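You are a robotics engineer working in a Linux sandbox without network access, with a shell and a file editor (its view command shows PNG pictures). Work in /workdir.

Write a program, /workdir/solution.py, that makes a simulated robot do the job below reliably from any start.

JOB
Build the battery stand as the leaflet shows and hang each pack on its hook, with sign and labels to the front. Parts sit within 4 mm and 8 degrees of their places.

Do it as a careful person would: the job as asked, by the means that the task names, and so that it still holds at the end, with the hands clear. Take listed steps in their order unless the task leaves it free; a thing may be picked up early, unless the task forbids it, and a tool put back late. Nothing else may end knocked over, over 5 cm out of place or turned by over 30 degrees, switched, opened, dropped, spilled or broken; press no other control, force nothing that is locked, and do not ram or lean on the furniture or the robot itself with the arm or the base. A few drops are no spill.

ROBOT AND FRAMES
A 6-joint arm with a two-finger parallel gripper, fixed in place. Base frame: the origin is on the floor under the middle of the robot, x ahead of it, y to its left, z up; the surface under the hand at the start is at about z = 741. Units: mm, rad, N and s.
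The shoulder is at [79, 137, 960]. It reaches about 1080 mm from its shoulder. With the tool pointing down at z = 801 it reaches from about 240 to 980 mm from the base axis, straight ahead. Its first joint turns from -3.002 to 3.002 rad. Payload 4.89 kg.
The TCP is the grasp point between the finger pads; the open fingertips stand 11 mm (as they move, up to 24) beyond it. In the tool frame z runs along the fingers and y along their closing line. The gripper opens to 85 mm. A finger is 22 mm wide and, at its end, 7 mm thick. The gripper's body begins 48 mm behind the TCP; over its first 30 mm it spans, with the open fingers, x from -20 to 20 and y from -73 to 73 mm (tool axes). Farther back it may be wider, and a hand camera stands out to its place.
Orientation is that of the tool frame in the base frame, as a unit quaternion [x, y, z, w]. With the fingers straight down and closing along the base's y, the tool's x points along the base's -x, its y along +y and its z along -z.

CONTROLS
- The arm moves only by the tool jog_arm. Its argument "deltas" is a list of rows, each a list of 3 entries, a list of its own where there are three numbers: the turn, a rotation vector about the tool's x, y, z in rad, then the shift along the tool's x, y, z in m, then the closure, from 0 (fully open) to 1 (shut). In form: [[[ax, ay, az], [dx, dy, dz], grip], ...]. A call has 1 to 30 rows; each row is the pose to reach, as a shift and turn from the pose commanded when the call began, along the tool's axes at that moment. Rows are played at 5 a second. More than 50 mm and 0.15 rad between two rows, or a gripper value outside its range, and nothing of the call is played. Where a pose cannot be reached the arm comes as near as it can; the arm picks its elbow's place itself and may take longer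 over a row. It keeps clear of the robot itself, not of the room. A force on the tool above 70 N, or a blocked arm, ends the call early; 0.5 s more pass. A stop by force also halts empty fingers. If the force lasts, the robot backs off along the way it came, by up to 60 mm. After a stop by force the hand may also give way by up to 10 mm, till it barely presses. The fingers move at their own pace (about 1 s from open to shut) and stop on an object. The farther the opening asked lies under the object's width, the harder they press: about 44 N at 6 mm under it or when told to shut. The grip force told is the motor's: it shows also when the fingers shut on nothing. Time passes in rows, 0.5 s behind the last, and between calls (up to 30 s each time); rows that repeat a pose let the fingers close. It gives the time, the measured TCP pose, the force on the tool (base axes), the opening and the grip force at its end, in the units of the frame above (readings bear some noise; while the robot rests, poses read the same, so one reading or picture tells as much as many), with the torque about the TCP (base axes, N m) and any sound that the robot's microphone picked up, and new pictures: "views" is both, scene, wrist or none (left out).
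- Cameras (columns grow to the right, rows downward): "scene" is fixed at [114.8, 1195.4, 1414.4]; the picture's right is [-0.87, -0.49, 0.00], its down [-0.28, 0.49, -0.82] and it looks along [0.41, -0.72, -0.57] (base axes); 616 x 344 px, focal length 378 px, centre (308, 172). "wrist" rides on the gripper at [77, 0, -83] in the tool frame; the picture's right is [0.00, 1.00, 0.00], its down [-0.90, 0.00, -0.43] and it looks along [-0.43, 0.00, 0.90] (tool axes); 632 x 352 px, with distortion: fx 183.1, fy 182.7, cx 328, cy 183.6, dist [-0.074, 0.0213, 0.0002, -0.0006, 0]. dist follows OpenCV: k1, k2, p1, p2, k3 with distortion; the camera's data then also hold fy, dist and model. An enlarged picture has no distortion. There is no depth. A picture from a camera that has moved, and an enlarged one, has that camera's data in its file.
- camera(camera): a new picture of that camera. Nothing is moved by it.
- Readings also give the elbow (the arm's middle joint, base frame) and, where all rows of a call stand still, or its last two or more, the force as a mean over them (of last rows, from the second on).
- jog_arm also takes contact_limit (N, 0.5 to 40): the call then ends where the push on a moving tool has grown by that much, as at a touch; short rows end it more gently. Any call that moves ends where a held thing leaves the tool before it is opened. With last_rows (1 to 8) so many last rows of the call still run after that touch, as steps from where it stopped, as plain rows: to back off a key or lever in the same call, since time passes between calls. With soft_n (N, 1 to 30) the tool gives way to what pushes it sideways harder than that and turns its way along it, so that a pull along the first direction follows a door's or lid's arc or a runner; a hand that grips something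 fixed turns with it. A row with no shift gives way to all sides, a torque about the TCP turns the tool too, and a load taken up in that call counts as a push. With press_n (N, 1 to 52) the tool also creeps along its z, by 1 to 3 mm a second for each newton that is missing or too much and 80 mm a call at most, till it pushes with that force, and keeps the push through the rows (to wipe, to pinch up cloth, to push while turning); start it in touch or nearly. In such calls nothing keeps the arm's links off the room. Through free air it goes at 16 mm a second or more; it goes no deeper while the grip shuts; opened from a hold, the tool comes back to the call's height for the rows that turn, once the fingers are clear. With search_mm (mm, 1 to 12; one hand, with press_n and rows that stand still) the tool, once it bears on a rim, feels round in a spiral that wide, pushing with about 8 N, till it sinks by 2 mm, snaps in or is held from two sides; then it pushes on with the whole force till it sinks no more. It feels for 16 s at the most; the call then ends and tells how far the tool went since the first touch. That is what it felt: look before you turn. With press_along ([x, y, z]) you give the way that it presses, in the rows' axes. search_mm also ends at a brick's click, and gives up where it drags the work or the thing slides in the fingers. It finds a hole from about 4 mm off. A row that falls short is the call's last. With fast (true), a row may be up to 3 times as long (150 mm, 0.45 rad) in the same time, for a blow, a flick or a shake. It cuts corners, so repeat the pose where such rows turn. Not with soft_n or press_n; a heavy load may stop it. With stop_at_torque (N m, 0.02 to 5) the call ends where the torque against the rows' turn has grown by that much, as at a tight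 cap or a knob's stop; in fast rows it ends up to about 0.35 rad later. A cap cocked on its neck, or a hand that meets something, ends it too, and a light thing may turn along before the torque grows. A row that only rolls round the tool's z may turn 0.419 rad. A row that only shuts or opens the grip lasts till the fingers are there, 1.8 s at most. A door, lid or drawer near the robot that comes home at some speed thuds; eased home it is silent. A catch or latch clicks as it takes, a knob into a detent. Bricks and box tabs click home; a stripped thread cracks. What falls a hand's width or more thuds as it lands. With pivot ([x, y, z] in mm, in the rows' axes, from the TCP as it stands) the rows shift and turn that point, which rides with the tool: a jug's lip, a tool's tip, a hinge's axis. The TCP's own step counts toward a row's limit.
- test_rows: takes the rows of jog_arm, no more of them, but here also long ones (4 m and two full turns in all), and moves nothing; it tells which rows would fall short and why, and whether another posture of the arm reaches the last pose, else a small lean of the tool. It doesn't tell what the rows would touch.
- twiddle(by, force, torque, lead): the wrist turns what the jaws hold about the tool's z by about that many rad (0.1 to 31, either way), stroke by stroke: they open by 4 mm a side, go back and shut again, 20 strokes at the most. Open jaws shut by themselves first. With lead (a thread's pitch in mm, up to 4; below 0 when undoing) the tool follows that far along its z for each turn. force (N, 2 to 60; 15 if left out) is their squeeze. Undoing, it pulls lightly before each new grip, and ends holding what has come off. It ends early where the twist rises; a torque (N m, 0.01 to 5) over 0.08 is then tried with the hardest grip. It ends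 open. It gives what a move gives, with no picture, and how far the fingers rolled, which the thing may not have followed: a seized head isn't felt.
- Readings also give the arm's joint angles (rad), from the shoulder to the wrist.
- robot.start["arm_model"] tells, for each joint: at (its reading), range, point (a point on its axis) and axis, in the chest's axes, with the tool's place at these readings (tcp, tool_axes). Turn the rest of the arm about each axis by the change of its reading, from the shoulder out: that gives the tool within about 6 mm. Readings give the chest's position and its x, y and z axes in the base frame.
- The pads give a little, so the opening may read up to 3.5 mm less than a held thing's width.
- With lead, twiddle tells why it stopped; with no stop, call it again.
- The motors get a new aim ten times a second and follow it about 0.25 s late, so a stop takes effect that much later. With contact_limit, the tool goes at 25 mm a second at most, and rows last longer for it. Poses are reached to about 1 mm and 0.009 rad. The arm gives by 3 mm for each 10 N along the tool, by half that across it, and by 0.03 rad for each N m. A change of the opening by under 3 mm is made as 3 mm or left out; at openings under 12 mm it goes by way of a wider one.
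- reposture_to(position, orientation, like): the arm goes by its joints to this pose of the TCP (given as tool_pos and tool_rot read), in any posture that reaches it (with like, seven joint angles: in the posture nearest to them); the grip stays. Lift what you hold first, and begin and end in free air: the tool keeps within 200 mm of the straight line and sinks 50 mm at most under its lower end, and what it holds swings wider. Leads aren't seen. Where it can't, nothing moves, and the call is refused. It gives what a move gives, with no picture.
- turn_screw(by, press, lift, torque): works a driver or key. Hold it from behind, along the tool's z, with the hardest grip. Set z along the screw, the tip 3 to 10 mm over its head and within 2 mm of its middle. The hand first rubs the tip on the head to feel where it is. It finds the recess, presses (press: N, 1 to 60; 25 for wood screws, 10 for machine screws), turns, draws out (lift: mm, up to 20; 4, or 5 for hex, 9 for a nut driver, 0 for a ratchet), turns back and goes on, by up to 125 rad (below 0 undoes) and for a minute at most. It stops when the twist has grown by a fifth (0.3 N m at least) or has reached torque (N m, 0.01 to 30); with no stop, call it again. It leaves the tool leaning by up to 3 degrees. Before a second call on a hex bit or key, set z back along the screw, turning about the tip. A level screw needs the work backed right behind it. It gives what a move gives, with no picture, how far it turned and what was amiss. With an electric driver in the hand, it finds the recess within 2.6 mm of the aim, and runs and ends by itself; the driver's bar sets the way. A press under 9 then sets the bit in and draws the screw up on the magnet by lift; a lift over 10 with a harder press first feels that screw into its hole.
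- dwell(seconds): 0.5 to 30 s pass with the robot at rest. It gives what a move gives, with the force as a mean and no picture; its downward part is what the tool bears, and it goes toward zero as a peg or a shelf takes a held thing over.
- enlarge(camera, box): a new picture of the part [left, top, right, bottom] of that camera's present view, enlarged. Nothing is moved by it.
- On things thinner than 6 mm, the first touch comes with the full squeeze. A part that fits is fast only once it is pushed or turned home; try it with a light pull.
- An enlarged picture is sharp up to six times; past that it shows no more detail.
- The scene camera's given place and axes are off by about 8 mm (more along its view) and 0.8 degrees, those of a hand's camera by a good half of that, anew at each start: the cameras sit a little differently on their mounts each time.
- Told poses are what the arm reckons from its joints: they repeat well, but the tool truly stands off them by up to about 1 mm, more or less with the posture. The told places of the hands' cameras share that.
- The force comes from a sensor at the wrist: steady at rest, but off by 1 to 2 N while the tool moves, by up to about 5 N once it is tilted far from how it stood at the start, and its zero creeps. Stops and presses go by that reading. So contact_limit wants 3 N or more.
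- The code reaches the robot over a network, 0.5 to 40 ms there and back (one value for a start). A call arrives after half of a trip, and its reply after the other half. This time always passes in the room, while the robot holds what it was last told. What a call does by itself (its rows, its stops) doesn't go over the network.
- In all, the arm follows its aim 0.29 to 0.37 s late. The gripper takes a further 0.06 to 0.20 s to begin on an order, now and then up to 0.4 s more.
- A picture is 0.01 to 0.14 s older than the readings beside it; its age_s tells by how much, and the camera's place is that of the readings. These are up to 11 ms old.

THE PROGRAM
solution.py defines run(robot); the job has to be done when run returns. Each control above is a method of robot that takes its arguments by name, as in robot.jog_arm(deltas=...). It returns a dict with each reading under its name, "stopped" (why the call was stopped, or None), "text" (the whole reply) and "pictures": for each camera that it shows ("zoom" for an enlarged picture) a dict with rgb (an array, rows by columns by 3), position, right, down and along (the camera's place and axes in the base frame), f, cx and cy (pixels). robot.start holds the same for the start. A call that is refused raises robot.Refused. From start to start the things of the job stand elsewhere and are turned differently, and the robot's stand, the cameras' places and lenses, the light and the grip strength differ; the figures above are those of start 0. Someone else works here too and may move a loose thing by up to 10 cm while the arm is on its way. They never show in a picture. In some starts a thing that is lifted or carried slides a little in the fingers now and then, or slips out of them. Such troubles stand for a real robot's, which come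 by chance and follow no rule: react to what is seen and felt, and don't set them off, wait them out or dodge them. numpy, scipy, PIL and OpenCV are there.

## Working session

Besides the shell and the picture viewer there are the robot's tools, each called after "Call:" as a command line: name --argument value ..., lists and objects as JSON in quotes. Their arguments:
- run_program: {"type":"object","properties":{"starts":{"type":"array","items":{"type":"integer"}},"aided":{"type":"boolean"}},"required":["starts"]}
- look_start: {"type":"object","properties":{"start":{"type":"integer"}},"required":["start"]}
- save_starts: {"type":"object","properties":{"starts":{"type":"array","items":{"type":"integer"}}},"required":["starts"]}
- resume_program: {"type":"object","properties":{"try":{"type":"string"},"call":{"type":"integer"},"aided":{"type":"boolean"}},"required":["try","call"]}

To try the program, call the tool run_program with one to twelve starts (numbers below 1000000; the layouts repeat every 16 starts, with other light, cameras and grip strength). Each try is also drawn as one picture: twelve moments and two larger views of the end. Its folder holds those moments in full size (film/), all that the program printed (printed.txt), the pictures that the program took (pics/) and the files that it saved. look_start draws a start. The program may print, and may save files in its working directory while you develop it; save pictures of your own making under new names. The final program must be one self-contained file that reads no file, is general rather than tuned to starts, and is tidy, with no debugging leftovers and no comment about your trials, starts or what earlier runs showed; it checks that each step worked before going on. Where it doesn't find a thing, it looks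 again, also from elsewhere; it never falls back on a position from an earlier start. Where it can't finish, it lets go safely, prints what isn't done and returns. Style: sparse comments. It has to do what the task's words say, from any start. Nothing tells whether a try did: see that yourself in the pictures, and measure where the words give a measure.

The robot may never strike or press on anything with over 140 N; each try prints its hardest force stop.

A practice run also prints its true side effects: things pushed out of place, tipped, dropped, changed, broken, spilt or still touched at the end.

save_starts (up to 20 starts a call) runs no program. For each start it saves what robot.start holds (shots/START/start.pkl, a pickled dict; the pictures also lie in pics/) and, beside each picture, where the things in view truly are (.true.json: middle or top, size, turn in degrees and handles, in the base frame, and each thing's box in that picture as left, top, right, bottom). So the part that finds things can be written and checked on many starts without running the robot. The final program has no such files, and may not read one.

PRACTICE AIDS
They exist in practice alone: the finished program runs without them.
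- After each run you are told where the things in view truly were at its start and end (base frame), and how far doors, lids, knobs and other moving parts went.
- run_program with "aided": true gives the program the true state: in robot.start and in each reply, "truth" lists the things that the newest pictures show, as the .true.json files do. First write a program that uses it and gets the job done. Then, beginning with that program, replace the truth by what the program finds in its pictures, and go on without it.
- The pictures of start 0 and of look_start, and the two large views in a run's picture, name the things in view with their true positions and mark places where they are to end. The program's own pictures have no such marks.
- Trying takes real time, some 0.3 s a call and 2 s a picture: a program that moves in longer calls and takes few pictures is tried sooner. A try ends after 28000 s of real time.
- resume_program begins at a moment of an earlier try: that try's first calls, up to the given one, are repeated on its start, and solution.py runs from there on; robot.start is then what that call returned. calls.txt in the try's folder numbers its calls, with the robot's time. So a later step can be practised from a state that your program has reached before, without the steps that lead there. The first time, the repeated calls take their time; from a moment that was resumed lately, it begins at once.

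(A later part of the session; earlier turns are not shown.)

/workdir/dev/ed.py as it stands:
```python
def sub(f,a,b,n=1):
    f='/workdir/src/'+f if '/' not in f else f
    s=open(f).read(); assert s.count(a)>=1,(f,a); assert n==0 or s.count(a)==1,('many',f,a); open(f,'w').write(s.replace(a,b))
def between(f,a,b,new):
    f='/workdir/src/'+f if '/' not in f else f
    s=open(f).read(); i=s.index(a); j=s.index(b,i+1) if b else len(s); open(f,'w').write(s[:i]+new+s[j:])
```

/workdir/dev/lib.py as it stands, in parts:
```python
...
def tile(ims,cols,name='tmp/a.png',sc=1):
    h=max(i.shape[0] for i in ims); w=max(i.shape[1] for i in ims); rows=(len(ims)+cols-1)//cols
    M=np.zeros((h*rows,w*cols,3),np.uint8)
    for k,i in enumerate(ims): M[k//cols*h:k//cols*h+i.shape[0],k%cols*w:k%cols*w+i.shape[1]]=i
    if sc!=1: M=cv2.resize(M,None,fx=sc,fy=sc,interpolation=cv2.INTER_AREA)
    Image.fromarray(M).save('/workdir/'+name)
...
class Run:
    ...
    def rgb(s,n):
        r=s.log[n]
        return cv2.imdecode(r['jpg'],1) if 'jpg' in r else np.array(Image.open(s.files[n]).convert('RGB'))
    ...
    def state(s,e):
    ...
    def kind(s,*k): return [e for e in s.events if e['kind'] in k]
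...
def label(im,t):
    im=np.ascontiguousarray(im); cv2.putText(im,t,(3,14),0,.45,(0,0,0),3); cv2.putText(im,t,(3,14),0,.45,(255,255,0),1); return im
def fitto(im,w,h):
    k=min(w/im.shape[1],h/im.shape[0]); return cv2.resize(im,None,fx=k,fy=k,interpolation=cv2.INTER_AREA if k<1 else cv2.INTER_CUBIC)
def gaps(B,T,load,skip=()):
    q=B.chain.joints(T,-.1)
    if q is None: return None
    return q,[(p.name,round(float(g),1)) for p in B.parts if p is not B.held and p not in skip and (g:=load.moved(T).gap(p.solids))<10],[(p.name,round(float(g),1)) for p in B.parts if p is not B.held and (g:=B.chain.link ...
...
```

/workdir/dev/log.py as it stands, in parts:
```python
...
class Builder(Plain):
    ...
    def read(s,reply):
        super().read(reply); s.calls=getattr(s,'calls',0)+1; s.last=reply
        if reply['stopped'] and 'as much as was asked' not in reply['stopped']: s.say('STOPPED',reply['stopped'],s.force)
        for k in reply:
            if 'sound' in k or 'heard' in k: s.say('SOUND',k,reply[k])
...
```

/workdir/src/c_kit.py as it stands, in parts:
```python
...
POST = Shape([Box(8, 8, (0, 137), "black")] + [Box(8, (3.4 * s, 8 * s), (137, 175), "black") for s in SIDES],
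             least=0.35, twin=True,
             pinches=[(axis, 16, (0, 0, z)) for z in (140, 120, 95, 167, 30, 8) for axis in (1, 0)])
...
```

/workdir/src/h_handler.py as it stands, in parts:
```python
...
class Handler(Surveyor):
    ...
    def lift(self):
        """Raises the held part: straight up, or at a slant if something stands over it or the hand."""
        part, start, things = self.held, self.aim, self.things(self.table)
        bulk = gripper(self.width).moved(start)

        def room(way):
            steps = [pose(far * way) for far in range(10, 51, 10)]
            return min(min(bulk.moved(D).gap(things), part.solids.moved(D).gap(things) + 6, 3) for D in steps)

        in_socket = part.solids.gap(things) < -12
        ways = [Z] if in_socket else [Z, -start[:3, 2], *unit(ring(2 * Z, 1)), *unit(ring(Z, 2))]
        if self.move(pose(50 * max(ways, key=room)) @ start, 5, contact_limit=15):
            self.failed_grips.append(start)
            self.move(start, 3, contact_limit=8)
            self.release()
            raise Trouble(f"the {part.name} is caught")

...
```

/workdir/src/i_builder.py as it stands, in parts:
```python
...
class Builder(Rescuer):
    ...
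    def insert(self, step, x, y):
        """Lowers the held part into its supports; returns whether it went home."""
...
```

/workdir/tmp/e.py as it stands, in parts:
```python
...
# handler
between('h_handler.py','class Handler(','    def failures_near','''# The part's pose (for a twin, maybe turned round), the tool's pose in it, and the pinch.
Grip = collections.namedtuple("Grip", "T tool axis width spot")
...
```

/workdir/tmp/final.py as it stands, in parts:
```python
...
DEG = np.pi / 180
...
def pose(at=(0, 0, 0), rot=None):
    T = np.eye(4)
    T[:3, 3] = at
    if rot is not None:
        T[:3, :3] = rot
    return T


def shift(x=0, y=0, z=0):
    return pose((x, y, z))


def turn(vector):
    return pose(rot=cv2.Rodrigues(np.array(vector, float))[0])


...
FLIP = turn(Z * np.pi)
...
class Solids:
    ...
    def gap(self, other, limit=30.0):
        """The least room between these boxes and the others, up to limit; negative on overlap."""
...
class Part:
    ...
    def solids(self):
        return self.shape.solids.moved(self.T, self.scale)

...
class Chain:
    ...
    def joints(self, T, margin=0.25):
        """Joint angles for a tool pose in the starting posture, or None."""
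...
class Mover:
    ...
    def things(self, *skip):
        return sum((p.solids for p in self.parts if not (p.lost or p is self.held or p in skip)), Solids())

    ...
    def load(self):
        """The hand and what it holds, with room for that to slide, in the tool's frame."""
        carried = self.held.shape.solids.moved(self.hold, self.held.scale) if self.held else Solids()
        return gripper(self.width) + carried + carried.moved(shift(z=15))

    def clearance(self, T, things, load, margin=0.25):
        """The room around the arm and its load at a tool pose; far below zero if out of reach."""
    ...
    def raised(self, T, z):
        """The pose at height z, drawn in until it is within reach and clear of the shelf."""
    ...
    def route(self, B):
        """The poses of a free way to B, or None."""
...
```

```bash
cd /workdir && cat dev/span.sh; dev/span.sh 042_start2004 136 167 | cut -c1-170; echo; dev/span.sh 042_start2003 296 326 | cut -c1-170; echo; dev/span.sh 042_start2009 224 232 | cut -c1-170; sed -n '136,158p' runs/042_start2004/calls.txt | awk '{printf "%s:%s:%s ",$1,$2,substr($4,1,1)}'
python - <<'E'
exec(open('/workdir/dev/lib.py').read())
R=Run('042_start2004'); ns=[n for n,r in enumerate(R.log) if 139<r['call']<160][:6]
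tile([label(fitto(R.rgb(n),420,240),str(R.log[n]['call'])) for n in ns],3)
E
```

```text
#!/bin/bash
# usage: span.sh run from to
grep -v '^$' /workdir/runs/$1/printed.txt | sed 's/  */ /g; s/\[ /[/g' | awk -v a=$2 -v b=$3 '{if(match($0,/^\[[0-9]+\]/)) n=substr($0,2,RLENGTH-2)+0; if(n>=a&&n<=b) print}' | cut -c1-175
[136] measure post 0.72 [0.2 0.2 0.9][0.1 -0. -0. ] ERR [-0. 0.3 1. ] yaw 0.1 tilt 180.0/180 
[136] RESTAGE post [0. -0. -1.] [95.8 -60.7 99.3]
[136] take post [15.5 -0. 103.4][-0. -45. 0.] lean 45 open 30
[141] confirm post 0.95 [0. -0. 0.][0. -0. -0.3] ERR [0. -0.3 1. ] yaw 0.4 tilt 180.0/180
[147] closed 15.8
[147] took 15.8 82.8 [4.9 1.4 0.9]
[150] regauge post [0.5 -0.6 -0.6][-0.2 -0.2 0. ] ERR [-0.5 -0.9 0.1] yaw -0.4 tilt 178.0/178 w 15.8 82.3 1.2s
[155] regauge post [-0.2 0. -0.1][0.1 -0. 0. ] ERR [-0.7 -0.5 0. ] yaw -35.1 tilt 90.1/90 w 15.8 82.7 0.9s
[158] lower left 0.8 [-2.4 -1.3 1.6] [0.12, -0.32, -0.23] 
[161] LEFT [1. -0. -0.] [418.2 -190.1 10.2]
[161] ===== post 3 t 282.6
[167] measure foot 0.23 MISSING ERR [27.1 2.2 0.3] yaw -1.7 tilt 0.0/0 BIG 

[299] confirm foot 0.70 [0. 0. 0.][0. 0. -0.] ERR [-0.4 -0.9 0.3] yaw 0.2 tilt 0.0/0
[301] regauge post [-4.7 0.1 -1.7][0.1 1.3 -0. ] ERR [-2.2 -0.3 -2.3] yaw -89.7 tilt 1.0/180 BIG w 15.1 39.0 0.9s
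[305] lower left 34.6 [-0.4 0.9 0.7] [-0.12, -0.1, 0.03] JAM
[308] regauge post [-3.9 -0. -0.3][-0. 1.4 -0. ] ERR [-4.5 -0.9 -1.9] yaw -89.6 tilt 1.2/178 BIG w 15.1 39.4 0.9s
[314] lower left -1.9 [-1.5 2.1 1.4] [0.11, 0.07, 0.04] 
[325] measure foot 0.66 [-0.4 0.1 0.1][0. 0. 0.1] ERR [-0.8 -0.8 0.3] yaw 0.3 tilt 0.0/0 
[325] measure post 0.25 MISSING ERR [-11.1 -1. -0. ] yaw -89.7 tilt 0.0/180 BIG 

[224] measure post 0.76 [-0. 0.1 -0.8][0. -0. 0.1] ERR [-0.2 -0.6 1.2] yaw -89.9 tilt 180.0/180 
[224] RESTAGE post [-0. -0. -1.] [-87.1 -47.4 92.1]
[224] take post [-16.5 0. 95.2][-0. 45. -0.] lean 45 open 29
Trying again: there is no free way for the arm.
[227] ===== post 3 t 386.9
136:208.4:e 137:240.1:j 138:240.2:t 139:246.9:j 140:249.2:j 141:249.2:e 142:250.4:j 143:253.5:j 144:254.6:j 145:255.7:j 146:257.4:j 147:258.4:j 148:261.6:j 149:261.6:e 150:261.6:e 151:262.9:t 152:269.6:j 153:271.4:j 154:271.5:e 155:271.5:e 156:274.3:j 157:275.4:j 158:277.8:j 
```

View /workdir/tmp/a.png

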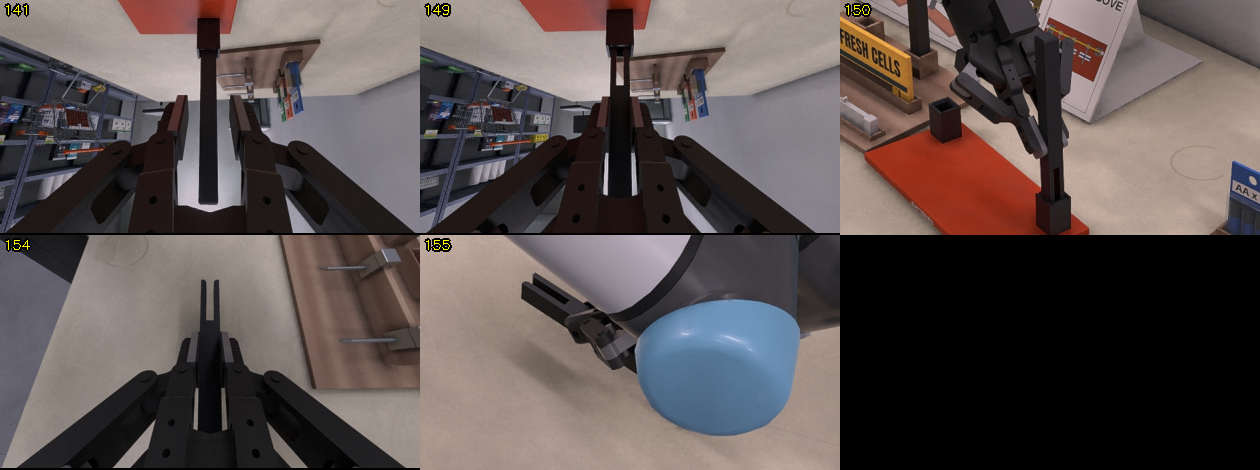

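```bash
cd /workdir && python - <<'E'
import sys; sys.path.insert(0,'dev')
from ed import *
sub('h_handler.py','''        in_socket = part.solids.gap(things) < -12
        ways = [Z] if in_socket else [Z,''','''        standing_post = part.shape is POST and abs(part.T[2, 2]) > 0.98
        ways = [Z] if standing_post else [Z,''')
E
cat > tmp/t.py <<'E'
exec(open('/workdir/dev/lib.py').read())
R=Run('042_start2009'); e=R.kind('restage')[0]; B=R.state(e); p=B.parts[e['index']]
G=pose((-16.5,0,95.2))@turn(Y*45*DEG); B.width=29
for U in (p.T,p.T@FLIP):
    T=U@G@shift(z=-70); th,ld=B.things(),B.load()
    print(gaps(B,T,ld),B.clearance(T,th,ld),B.chain.joints(B.aim),bool(B.route(T)))
    for z in (0,20,40,70,100,140): print('  ',z,gaps(B,shift(z=z)@T,ld),'%.1f'%B.clearance(shift(z=z)@T,th,ld,.1),(B.raised(T,T[2,3]+z)-T)[:3,3])
E
python tmp/t.py
```

```text
(array([-0.37,  0.52,  1.79,  2.12,  2.34, -1.31]), [], []) 12.799911659035303 [-0.49  0.25  1.9   2.35  2.03  0.13] False
   0 (array([-0.37,  0.52,  1.79,  2.12,  2.34, -1.31]), [], []) 12.8 [-218.42   99.47    0.  ]
   20 (array([-0.37,  0.49,  1.77,  2.08,  2.34, -1.31]), [], []) 13.4 [-218.42   99.47   20.  ]
   40 (array([-0.37,  0.46,  1.75,  2.03,  2.34, -1.31]), [], []) 14.0 [-218.42   99.47   40.  ]
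   70 (array([-0.37,  0.42,  1.73,  1.96,  2.34, -1.31]), [], []) 14.6 [-218.42   99.47   70.  ]
   100 (array([-0.37,  0.38,  1.69,  1.89,  2.34, -1.31]), [], []) 15.0 [-218.42   99.47  100.  ]
   140 (array([-0.37,  0.34,  1.64,  1.79,  2.34, -1.31]), [], []) 15.1 [-218.42   99.47  140.  ]
(array([-1.16,  0.49,  1.75,  1.71,  0.95,  0.79]), [('post', -8.9)], []) -8.859797607344817 [-0.49  0.25  1.9   2.35  2.03  0.13] False
   0 (array([-1.16,  0.49,  1.75,  1.71,  0.95,  0.79]), [('post', -8.9)], []) -8.9 [0. 0. 0.]
   20 (array([-1.16,  0.46,  1.73,  1.67,  0.95,  0.79]), [('post', 5.3)], []) 5.3 [ 0.  0. 20.]
   40 (array([-1.16,  0.43,  1.71,  1.62,  0.95,  0.79]), [], []) 19.4 [ 0.  0. 40.]
   70 (array([-1.16,  0.39,  1.67,  1.55,  0.95,  0.79]), [], []) 30.0 [ 0.  0. 70.]
   100 (array([-1.16,  0.36,  1.63,  1.48,  0.95,  0.79]), [], []) 30.0 [  0.   0. 100.]
   140 (array([-1.16,  0.33,  1.57,  1.38,  0.95,  0.79]), [], []) 30.0 [  0.   0. 140.]
```

```bash
cd /workdir && ls && wc -l src/*.py && cat src/f_arm.py
```

```text
dev
keep
old
pics
runs
shots
solution.py
src
start0
tmp
  106 src/a_geom.py
  158 src/b_parts.py
   97 src/c_kit.py
  226 src/d_vision.py
  139 src/e_finder.py
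  236 src/f_arm.py
  247 src/g_observer.py
  139 src/g_survey.py
  322 src/h_handler.py
  230 src/i_builder.py
 1900 total


# ---------------------------------------------------------------- moving

class Chain:
    """The arm's kinematics, for choosing poses that it can reach."""
    # How far the upper arm may lean back without meeting the robot's mast, by the first joint's angle.
    MAST = (-1.6, -1.2, 0.35, 0.6, 0.8, 1.5), (-0.15, -0.55, -0.55, -0.32, -0.24, -0.19)

    def __init__(self, start):
        model = start["arm_model"]
        chest = pose(start["chest position"], np.array(start["chest axes"]).T)
        used = [i for i, axis in enumerate(model["axis"]) if any(axis)]
        self.home = np.array(model["at"])[used]
        self.range = np.array(model["range"])[used]
        self.points = apply(chest, np.array(model["point"])[used])
        self.axes = unit(np.array(model["axis"])[used] @ chest[:3, :3].T)
        self.tool = tool_pose(start)

    def forward(self, q):
        """The tool's pose, and each joint's axis and a point on it."""
        R, t = np.eye(3), np.zeros(3)
        axes, points = [], []
        for axis, point, angle in zip(self.axes, self.points, q - self.home):
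            axes.append(R @ axis)
            points.append(R @ point + t)
            R = R @ cv2.Rodrigues(axis * angle)[0]
            t = points[-1] - R @ point
        return pose(t, R) @ self.tool, np.array(axes), np.array(points)

    def links(self, q):
        """The bulk of the forearm and the wrist."""
        _, axes, points = self.forward(q)
        ends = [*points[2:5], points[5] - 100 * axes[5]]
        boxes = []
        for a, b, before, beyond in zip(ends, ends[1:], (50, 45, 40), (35, 55, 55)):
            along = unit(b - a)
            frame = upright(a, heading(along)) @ turn(-Y * np.arcsin(along[2]))
            boxes.append(Box((-before, norm(b - a) + beyond), 42, 42, frame=frame))
        return Solids.of(boxes)

    def bearing(self, point):
        return heading(point - self.points[0])

    def joints(self, T, margin=0.25):
        """Joint angles for a tool pose in the starting posture, or None."""
        q = self.home.copy()
        q[0] += wrap(self.bearing(apply(T, -300 * Z)) - self.bearing(self.tool[:3, 3]))
        plumb = turn(swing(T[:3, 2], -Z)) @ T
        q[5] += heading(self.forward(q)[0][:3, :3].T @ plumb[:3, 0])
        for _ in range(25):
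            now, axes, points = self.forward(q)
            error = np.r_[(T - now)[:3, 3] / 300, turn_of(T @ inv(now))]
            if norm(error) < 2e-3:
                q[5] = wrap(q[5])
                room = np.minimum(q - self.range[:, 0], self.range[:, 1] - q) * (1, 1, 1, 3, 1, 3)
                good = room.min() > margin and abs(np.sin(q[4])) > 0.15 + margin
                return q if good and q[1] > np.interp(q[0], *self.MAST) + (margin - 0.2) / 3 else None
            jacobian = np.hstack([np.cross(axes, now[:3, 3] - points) / 300, axes]).T
            step = np.linalg.solve(jacobian.T @ jacobian + 1e-3 * np.eye(6), jacobian.T @ error)
            q += step / max(1, norm(step) / 0.6)
        return None

    def arc(self, A, B, step=40.0, angle=0.13):
        """Poses on the way from A to B that swings round the first joint."""
        sweep = self.bearing(B[:3, 3]) - self.bearing(A[:3, 3])
        base = pose(self.points[0])
        length = abs(sweep) * max(norm((T - base)[:2, 3]) for T in (A, B))
        poses = self.line(A, base @ turn(-Z * sweep) @ inv(base) @ B, step, angle, length / step)
        return [base @ turn(Z * sweep * (k + 1) / len(poses)) @ inv(base) @ T for k, T in enumerate(poses)]

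    def line(self, A, B, step=40.0, angle=0.13, extra=0):
        """Poses on the straight way from A to B, rolling the way that the wrist allows."""
        leans = [swing(-Z, T[:3, 2]) for T in (A, B)]
        yaws = [heading(-(turn(-v) @ T)[:3, 0]) for v, T in zip(leans, (A, B))]
        roll = wrap(yaws[1] - yaws[0])
        if abs(roll) > 0.15 or norm((B - A)[:3, 3]) > 60:
            qa, qb = self.joints(A, -0.1), self.joints(B, -0.1)
            if qa is not None and qb is not None:
                allowed = (qb[0] - qa[0]) - (qb[5] - qa[5])
                roll = allowed + wrap(roll - allowed)
        sweep = abs(roll) + norm(leans[1] - leans[0])
        count = int(np.ceil(max(np.hypot(norm((B - A)[:3, 3]) / step, extra), sweep / angle + extra, 1)))
        return [pose(A[:3, 3] + k * (B - A)[:3, 3]) @ turn(leans[0] + k * (leans[1] - leans[0]))
                @ hand((0, 0, 0), yaws[0] + k * roll) for k in np.arange(1, count + 1) / count]


def tool_pose(reply):
    return pose(reply["tool_pos"], Rotation.from_quat(reply["tool_rot"]).as_matrix())


class Mover:
    """Moves the tool, and what it holds, clear of the things that it knows."""

    def __init__(self, robot):
        self.robot = robot
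        self.chain = Chain(robot.start)
        self.table, self.wall = Part("table", TABLE, shift(z=TABLE_HEIGHT)), Part("wall", WALL)
        self.wall.lost = True
        self.parts = [self.table, self.wall, Part("pedestal", PEDESTAL)]
        self.held = self.hold = None
        self.closure = 0.0
        self.read(robot.start)
        self.aim = self.tool.copy()

    def read(self, reply):
        self.tool = tool_pose(reply)
        self.angles = np.delete(reply["joint angles"], 2)
        self.width = reply["grip_width"]
        self.force = np.array(reply.get("mean force", reply["contact_force"]))
        if self.held:
            self.held.T = self.tool @ self.hold

    def anchor(self, T):
        """Takes T for the commanded pose, as far as the readings bear that out."""
        self.aim = T.copy()
        if norm((T - self.tool)[:3, 3]) > 1.2:
            self.aim[:3, 3] = self.tool[:3, 3]
        if norm(turn_of(T @ inv(self.tool))) > 0.014:
            self.aim[:3, :3] = self.tool[:3, :3]

    def rows(self, poses):
        steps = [inv(self.aim) @ T for T in poses]
        return [[turn_of(D).tolist(), (D[:3, 3] / 1000).tolist(), self.closure] for D in steps]

    def play(self, poses, **options):
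        """Runs through the poses; returns why it was stopped, or None."""
        for first in range(0, len(poses), 30):
            chunk, before = poses[first:first + 30], self.width
            reply = self.robot.jog_arm(deltas=self.rows(chunk), **options)
            self.read(reply)
            stopped = reply["stopped"]
            if not stopped and norm((chunk[-1] - self.tool)[:3, 3]) > 12:
                stopped = "the arm fell short"
            self.anchor(chunk[-1])
            if self.held and (self.width < 0.4 * before or "left the tool" in (stopped or "")):
                part, self.held = self.held, None
                part.lost = True
                raise Trouble(f"the {part.name} slipped out of the fingers")
            if stopped:
                return stopped
        return None

    def move(self, T, step=40.0, **options):
        return self.play(self.chain.line(self.aim, T, step) + [T], **options)

    def grip(self, width):
        self.closure = float(np.clip(1 - width / 85, 0, 1))
        self.play([self.aim])

    def weigh(self):
        self.play([self.aim] * 7)
        return self.force

    def settle(self, T, point):
        """Corrects the aim until this point of the tool's frame reads as it should at pose T."""
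        for _ in range(4):
            error, twist = apply(T, point) - apply(self.tool, point), turn_of(T @ inv(self.tool))
            aim = self.aim.copy()
            if np.abs(twist).max() > 0.007:
                aim[:3, :3] = turn(0.7 * twist)[:3, :3] @ aim[:3, :3]
                error = (T - self.tool)[:3, 3]
            elif np.abs(error).max() < 0.55:
                break
            self.play([pose(np.clip(0.9 * error, -2, 2) * (np.abs(error) > 0.45)) @ aim] * 2)
        self.anchor(T)

    def things(self, *skip):
        return sum((p.solids for p in self.parts if not (p.lost or p is self.held or p in skip)), Solids())

    @contextlib.contextmanager
    def avoiding(self, part):
        self.parts.append(part)
        try:
            yield
        finally:
            self.parts.remove(part)

    def load(self):
        """The hand and what it holds, with room for that to slide, in the tool's frame."""
        carried = self.held.shape.solids.moved(self.hold, self.held.scale) if self.held else Solids()
        return gripper(self.width) + carried + carried.moved(shift(z=15))

    def clearance(self, T, things, load, margin=0.25):
        """The room around the arm and its load at a tool pose; far below zero if out of reach."""
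        q = self.chain.joints(T, margin)
        if q is None:
            return -np.inf
        links = self.chain.links(q)
        forearm = Solids(links.frames[0], links.halves[0])
        return min((load.moved(T) + links).gap(things), OPEN_HAND.moved(T).gap(forearm))

    def headroom(self, T, margin):
        return self.clearance(T, Solids() if self.wall.lost else self.wall.solids, gripper(self.width), margin)

    def raised(self, T, z):
        """The pose at height z, drawn in until it is within reach and clear of the shelf."""
        T = shift(z=z - T[2, 3]) @ T
        for _ in range(12):
            if self.headroom(T, 0.2) > 20:
                break
            T = pose(-20 * direction(self.chain.bearing(T[:3, 3]), np.pi / 2)) @ T
        return T

    def detours(self, A, B):
        """Rows of the room wanted and the stops on a way: straight, over the top, or beginning and ending aside."""
        for wanted, aside in [(18, 0 * Z), (5, 0 * Z)] + [(5, aside) for aside in ring(10 * Z, 45)[::2]]:
            a, b = (pose(aside) @ T for T in (A, B))
            yield wanted, [A, a, b, B]
            for rise in (0, 30, 60, 100, 140, 190, 240, 300):
                z = max(a[2, 3], b[2, 3]) + rise
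                yield wanted, [A, a, self.raised(a, z), self.raised(b, z), b, B]

    def route(self, B):
        """The poses of a free way to B, or None."""
        A, things, load = self.aim, self.things(), self.load()
        ends = [(T[:3, 3], max(self.clearance(T, things, load, -0.1), least)) for T, least in ((A, -20), (B, 0))]

        def free(T, wanted):
            need = min(wanted, *(room - 1.5 + 0.3 * max(0, norm(T[:3, 3] - at) - 45) for at, room in ends))
            return self.clearance(T, things, load, 0.1) > need

        for wanted, stops in self.detours(A, B):
            legs = [(a, b) for a, b in zip(stops, stops[1:]) if not np.allclose(a, b)]
            if all(free(T, wanted) for a, b in legs for T in self.chain.arc(a, b, 20, 0.2)):
                route = [T for a, b in legs for T in self.chain.arc(a, b) + [b]] + [B]
                verdict = self.robot.test_rows(deltas=self.rows(route[::1 + len(route) // 30]))
                if "robot's body" not in verdict["text"]:
                    return route
        return None

    def go(self, B, route=None):
        route = route or self.route(B)
        stopped = self.play(route) if route else "there is no free way for the arm"
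        if stopped:
            raise Trouble(stopped)
```

```bash
cd /workdir && cat src/h_handler.py
```

```text
# ---------------------------------------------------------------- handling

# The part's pose (for a twin, maybe turned round), the tool's pose in it, and the opening to come with.
Grip = collections.namedtuple("Grip", "T tool opening")


def pinch_poses(part, pinches, degrees):
    """Rows of rank, width, spot and the tool's pose in the part, in steps all round each pinch."""
    angles = np.arange(0, 360, degrees) * DEG
    for (rank, (axis, width, spot)), angle, side in itertools.product(enumerate(pinches), angles, SIDES):
        y, spot = side * np.eye(3)[axis], np.array(spot) * part.scale
        z = turn(y * angle)[:3, (axis + 1) % 3]
        yield rank, width * part.scale, spot, pose(spot, np.c_[np.cross(y, z), y, z]) @ shift(z=-fingertip(width))


def skews(part):
    """Pairs of the degrees by which the closing fingers may tip the part and twist it."""
    twists = (-36, -18, 18, 36) if part.shape is HOOK else ()
    return [(0, 0)] if part.base else [(0, 0), (-13, 0), (13, 0)] + [(0, twist) for twist in twists]


def squared(T, spot, G, skew):
    """The pose that the fingers press a part into if they come askew."""
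    return T @ pose(spot) @ turn((G[:3, 0] * skew[0] + T[2, :3] * skew[1]) * DEG) @ pose(-spot)


def slenderness(part, T):
    """The part's height at pose T, over the width that it stands on."""
    corners = part.shape.solids.corners()
    heights = corners @ T[2, :3]
    sole = np.ptp(corners[heights < heights.min() + 0.5], axis=0)
    return np.ptp(heights) / max(np.median(sole), 0.1)


class Handler(Surveyor):
    """Grips parts, carries them and puts them down."""
    PAD = np.array(list(itertools.product(range(-10, 11, 4), SIDES, (-2, -3.5, -5, -7, -9, -12, -16, -20))))

    def __init__(self, robot):
        super().__init__(robot)
        self.failed_grips = []

    def grips(self, part, origin, goal, pinches):
        """Rows of cost, the part's poses before and after the fingers close, the tool's pose in it, and width."""
        starts = [origin, origin @ FLIP] if part.shape.twin else [origin]
        for rank, width, spot, G in pinch_poses(part, pinches, 7.5):
            for T, skew in itertools.product(starts, skews(part)):
                start = squared(T, spot, G, skew)
                a, b = lean(start @ G), lean(goal @ G)
                if a < (95 if width < 8 else 65) * DEG and b < 65 * DEG:
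                    blind = max(0, spot[0] * G[0, 0])
                    failures = self.failures_near(start @ G) + self.failures_near(goal @ G)
                    cost = a * a + b * b + 0.05 * rank + 0.016 * blind + 0.03 * norm(skew) + 0.7 * failures
                    yield cost, T, start, G, width

    def plan(self, part, origin, goal, pinches):
        """The best grip for taking the part from one pose to another, or None."""
        things, best, chosen = self.things(part), np.inf, None
        for cost, T, start, G, width in sorted(self.grips(part, origin, goal, pinches), key=lambda row: row[0]):
            if cost >= best:
                break
            G, touch = self.deepest(part, G, width, (start, goal), things)
            if touch and gripper(width + 14).moved(start @ G).gap(part.placed(T).solids) > 0.5:
                a, b = (self.chain.joints(U @ G)[5] for U in (start, goal))
                cost += 0.02 * (abs(a) + abs(b) + abs(a - b)) + max(abs(a), abs(b), 2.7) - 2.7 + 8 / touch
                cost += self.chain.joints(shift(z=70) @ goal @ shift(y=-55) @ G) is None
                if cost < best:
                    best, chosen = cost, Grip(T, inv(T) @ start @ G, width + 14)
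        return chosen

    def failures_near(self, T):
        return sum(norm((T - F)[:3, 3]) < 30 and norm(turn_of(inv(F) @ T)) < 20 * DEG for F in self.failed_grips)

    def deepest(self, part, G, width, places, things):
        """The grip, pushed on as far as there is room at all places, and how much of a pad then touches."""
        if any(gripper(width + 14).moved(T @ G @ shift(z=-11)).gap(things, 2) < 1 for T in places):
            return G, 0
        body = part.shape.solids.moved(np.eye(4), part.scale)
        bulk = gripper(width) + sum((gripper(width + 14).moved(shift(z=-z)) for z in (0, 25, 50, 70)), Solids())
        for depth in np.arange(10, -12, -1.5):
            H = G @ shift(z=depth)
            if (gripper(width + 2).moved(H).gap(body, 2) > 0.5
                    and all(bulk.moved(T @ H).gap(things, 2) > 1 for T in places)):
                pads = self.PAD * (1, width / 2 - 0.3, 1) + Z * fingertip(width)
                touch = body.contain(apply(H, pads)).sum() / 2
                stops = (U for T in places for U in (T @ H, T @ H @ shift(z=-70), shift(z=70) @ T @ H))
                return H, touch * (touch >= 4 and all(self.clearance(U, things, Solids()) > 8 for U in stops))
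        return G, 0

    def take(self, part, grip):
        """Closes the fingers on the part."""
        part.T, G = grip.T, grip.tool
        self.grip(grip.opening)
        self.go(part.T @ G @ shift(z=-70))
        if not self.confirm(part):
            self.relocate(part)
            if norm(part.corners - part.placed(grip.T).corners).max() > 5:
                raise Trouble(f"the {part.name} has moved")
            self.grip(grip.opening)
            self.go(part.T @ G @ shift(z=-70))
        T = part.T @ G
        self.failed_grips.append(T)
        self.move(T @ shift(z=-55))
        if not self.move(T @ shift(z=-2), 5, contact_limit=8):
            self.settle(T, 15 * Z)
        elif norm((T - self.tool)[:3, 3]) > 5:
            raise Trouble(f"something is in the way of the {part.name}")
        self.grip(0)
        self.play([self.aim] * 2)
        self.hold = self.seat(part)
        self.held, part.base, part.source = part, None, part.T
        self.failed_grips.pop()

    def seat(self, part):
        """The part's pose in the closed fingers, by the pinch that the opening tells of."""
        hold, pads = inv(self.tool) @ part.T, shift(z=fingertip(self.width) - 8)
        options = [(abs(hold[1, axis]), hold[:3, axis] * np.sign(hold[1, axis]), spot)
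                   for axis, width, spot in part.shape.pinches
                   if -3.5 < self.width - width * part.scale < 2.5 and abs(hold[1, axis]) > 0.15]
        if self.width < 1 or not options:
            part.lost = True
            raise Trouble(f"the fingers missed the {part.name}")
        _, axis, spot = best_of(options)
        hold = pads @ turn(swing(axis, Y)) @ inv(pads) @ hold
        return shift(y=-apply(hold, np.array(spot) * part.scale)[1]) @ hold

    def lift(self):
        """Raises the held part: straight up, or at a slant if something stands over it or the hand."""
        part, start, things = self.held, self.aim, self.things(self.table)
        bulk = gripper(self.width).moved(start)

        def room(way):
            steps = [pose(far * way) for far in range(10, 51, 10)]
            return min(min(bulk.moved(D).gap(things), part.solids.moved(D).gap(things) + 6, 3) for D in steps)

        standing_post = part.shape is POST and abs(part.T[2, 2]) > 0.98
        ways = [Z] if standing_post else [Z, -start[:3, 2], *unit(ring(2 * Z, 1)), *unit(ring(Z, 2))]
        if self.move(pose(50 * max(ways, key=room)) @ start, 5, contact_limit=15):
            self.failed_grips.append(start)
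            self.move(start, 3, contact_limit=8)
            self.release()
            raise Trouble(f"the {part.name} is caught")

    def regauge(self):
        """Sees how the held part sits in the fingers now: as before, slid down, or turned between them."""
        part, scene, closing = self.held, self.mounts["scene"], self.tool[:3, 1]
        shots = [self.look(part.corners, camera, 20) for camera in self.mounts]
        for shot in shots:
            shot.cover = self.bulk()
        across = unit(np.cross(Z, closing))
        down = np.cross(across, closing)
        pads = inv(part.T) @ pose(apply(self.tool, Z * (fingertip(self.width) - 10)), np.c_[across, closing, down])
        straight = leeway(0.3, 0.4, 0.7, 0.2, 0.25, 0.2, frame=pads)
        turned = leeway(1, 0.4, 2, 0.2, 5, 0.2, frame=pads)
        cases = ([(slide, straight, 0.02 * (slide != 0)) for slide in range(-6, 31, 2)]
                 + [(slide, turned, 0.045) for slide in (0, 6, 14, 22)] + [(0, 0.4 * turned, 0.02)])
        fits, others, calibrated = [], self.screens(part), scene.T
        for slide, room, handicap in cases:
            guess = part.placed(pose(slide * down) @ part.T)
            score = fit([(guess, shot) for shot in shots], {guess: room, scene: leeway(1, 1)}, others, trust=0.2)
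            fits.append((score - handicap, guess.T))
            scene.T = calibrated
        part.T = best_of(fits)[1]
        self.hold = inv(self.tool) @ part.T

    def lower(self, height, beyond=7):
        """Lowers the held part until it bears on something; returns how far above the height that is."""
        for limit in (5, 9):
            way = max(self.held.T[2, 3] - height, 0)
            steps = np.r_[np.arange(1.5, min(way, 8), 1.5), np.arange(9, way - 1, 3), way + np.arange(beyond)]
            stopped = self.play([shift(z=-z) @ self.aim for z in steps], contact_limit=limit)
            left = self.held.T[2, 3] - height
            if not stopped or left < 2.5 or way - left < 9:
                break
        return left

    def release(self):
        """Lets go, backs off and opens the hand."""
        self.held = None
        if self.closure == 1 and self.width > 1:
            self.grip(self.width + 12)
        way_back = (self.aim @ shift(z=-z) for z in (5, 15, 30, 50, 70, 70))
        self.play([self.aim] + [T for T in way_back if self.headroom(T, 0) > 5])
        self.spread()

    def spread(self):
        """Opens the empty hand as far as there is room."""
        things = self.things()
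        self.grip(next((w for w in range(85, int(self.width), -10) if gripper(w).moved(self.tool).gap(things) > 3),
                       self.width))


class Rescuer(Handler):
    """Gets a part that lies badly into a pose from which it can be fitted."""
    # An upturned plate that is left leaning like this lies down flat.
    LEANING = [turn(X * angle * DEG) for angle in (-130, 130, -148, 148)]

    def free_spots(self, part):
        """Spots on the table with room around them, at a handy distance from the arm."""
        x, y = np.array([600, 350]) - 90 - 0.4 * part.shape.size.max()
        grid = self.wall.world(list(itertools.product(np.linspace(-x, x, 41), np.linspace(-y, y - 50, 21), [0])))
        grid[:, 2] = self.table.T[2, 3]
        things = self.things(part, self.table)
        low, high = (things.distances(grid + z * Z).min(axis=0) for z in (0, 150))
        merit = np.minimum(low, 130) + 0.2 * high - 0.2 * np.abs(norm((grid - self.chain.points[0])[:, :2]) - 560)
        spots = []
        for spot in grid[np.argsort(-merit)]:
            if len(spots) < 3 and all(norm(spot - other) > 180 for other in spots):
                spots.append(spot)
        return spots

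    def rests(self, part, turns=None):
        """Poses in which the part can be left on the table: turned as given, else on any side that it stays on."""
        things = self.things(part, self.table)
        turns = turns or [Q for Q in QUARTER_TURNS if slenderness(part, Q) < 12]
        for Q, yaw, spot in itertools.product(turns, (0, 45 * DEG), self.free_spots(part)):
            low = part.placed(Q).solids.corners()[:, 2].min()
            rest = upright(spot, heading(self.wall.T[:3, 0]) + yaw) @ shift(*-part.placed(Q).centre[:2], -low) @ Q
            if part.placed(rest).solids.gap(things) > 15:
                yield rest

    def workable(self, part, T, askew=False):
        """For each grip of a fixed list, whether the arm can use it on the part at pose T."""
        things, ways = self.things(part), skews(part) if askew else [(0, 0)]
        return np.array([any(lean(U @ G) < 65 * DEG and self.failures_near(U @ G) < 2
                             and self.deepest(part, G, width, [U], things)[1]
                             for U in (squared(T, spot, G, skew) for skew in ways))
                         for _, width, spot, G in pinch_poses(part, part.shape.pinches, 15)])

    def bridges(self, step):
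        """Poses in which the part lies flat across its two posts, so that it can be taken by its faces."""
        part, solids = step.part, step.part.shape.solids
        balance = np.average(solids.centres, axis=0, weights=solids.halves.prod(axis=1)) * part.scale
        a, b = (post.world((0, 0, POST.size[2] + 3)) for post in step.supports)
        rests = [upright((a + b) / 2, heading(way * (b - a))) @ turn(X * face * np.pi / 2) @ pose(-balance)
                 for way, face in itertools.product(SIDES, SIDES)]
        grips = [(rest, self.plan(part, rest, step.place(), step.pinches)) for rest in rests]
        return [rest for rest, _ in sorted((row for row in grips if row[1]), key=lambda row: lean(row[1].tool))]

    def stages(self, step):
        """The rests that the part can be taken to, those with the easiest way on to its goal first."""
        part, goal = step.part, step.place()
        first = self.workable(part, part.T, askew=True)
        if not (self.held or first.any()):
            return []
        last = sum(self.workable(part, T) for T in ([goal, goal @ FLIP] if part.shape.twin else [goal]))
        last[len(last) * len(step.pinches) // len(part.shape.pinches):] = 0
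        rests = list(self.rests(part))
        able = np.array([last] + [self.workable(part, rest) for rest in rests], float)
        risks = np.array([0] + [slenderness(part, rest) / 8 for rest in rests])
        costs = dijkstra(1 + 2 / (able @ able.T + 0.01) + risks, indices=0)[1:]
        shared = able[1:] @ (first | bool(self.held))
        flat = self.bridges(step) + list(self.rests(part, self.LEANING)) if len(step.supports) == 2 else []
        return flat + [rests[k] for k in np.argsort(costs + 1 / (shared + 0.01)) if shared[k]]

    def put_down(self, rests):
        """Leaves the held part in the first of these poses that the grip allows."""
        things = self.things()
        for rest in rests:
            T = rest @ inv(self.hold)
            room = self.clearance(T, things, gripper(self.width) + gripper(self.width + 12), 0.15)
            route = room > -2 and self.route(shift(z=35) @ T)
            if route:
                self.go(shift(z=35) @ T, route)
                self.regauge()
                T = shift(z=12) @ rest @ inv(self.hold)
                if not self.move(T, 5, contact_limit=5):
                    self.settle(T, self.hold[:3, 3])
                self.lower(rest[2, 3], 25)
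                return self.release()
        raise Trouble(f"there is nowhere to put the {self.held.name}")

    def restage(self, step):
        """Takes the part one stage nearer to a pose from which it can go to its goal."""
        part, stages = step.part, self.stages(step)
        for rest in stages:
            grip = self.plan(part, part.T, rest, part.shape.pinches)
            if grip:
                self.take(part, grip)
                self.lift()
                self.regauge()
                return self.put_down([rest] + stages)
        self.shove(part)

    def shoves(self, part):
        """Rows of cost and the tool's poses before and after a push that may make the part easier to grip."""
        things, overhead = self.things(part), Solids.of([Box(60, 60, (40, 300))])
        length = np.eye(3)[part.shape.size.argmax()] * part.shape.size
        for azimuth, far in itertools.product(np.arange(0, 360, 30) * DEG, (25, 50, 80)):
            way = direction(azimuth, 90 * DEG)
            end = part.placed(pose(far * way) @ part.T)
            blocked = sum(part.solids.moved(pose(s * way + 4 * Z)).gap(things) < 0 for s in range(5, far + 1, 5))
            room = overhead.moved(pose(end.centre)).gap(things)
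            cost = blocked - np.log(1 + self.workable(part, end.T).sum()) - room / 40
            for share in (0, -0.3, 0.3):
                tip = part.world(part.shape.centre + share * length)
                while part.solids.distances(tip + np.outer(range(0, 60, 10), Z)).min() < 18:
                    tip = tip - 2 * way
                for yaw, tilt, roll in itertools.product(range(0, 360, 45), (10, 30, 45, 58), (0, 180)):
                    A = hand(tip, azimuth + yaw * DEG, tilt * DEG) @ turn(Z * roll * DEG) @ shift(z=-fingertip(0))
                    A = shift(z=part.solids.corners()[:, 2].min() + 2 - gripper(0).moved(A).corners()[:, 2].min()) @ A
                    yield cost + abs(share) + tilt / 150 + self.failures_near(A), A, pose((far + 10) * way) @ A

    def shove(self, part):
        """Pushes a part that can't be gripped aside with the closed fingers."""
        before, after, back = self.things(), self.things(part), shift(z=-70)
        self.grip(0)
        for _, A, B in sorted(self.shoves(part), key=lambda row: row[0]):
            if all(gripper(0).moved(T).gap(things, 2) > 1 and self.clearance(T, things, Solids()) > 8
                   for a, b, things in ((A, B, after), (A @ back, A, before), (B, B @ back, after))
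                   for T in np.linspace(a, b, 6)):
                self.failed_grips.append(A)
                self.go(A @ back)
                part.lost = True
                if not self.move(A, 5, contact_limit=5):
                    self.move(B, 5, contact_limit=5)
                    part.T = pose(0.7 * (self.tool - A)[:3, 3]) @ part.T
                self.release()
                return self.track(min(self.carriers(), key=lambda carrier: norm(carrier.centre - part.centre)))
        raise Trouble(f"the fingers can't get at the {part.name}")
```

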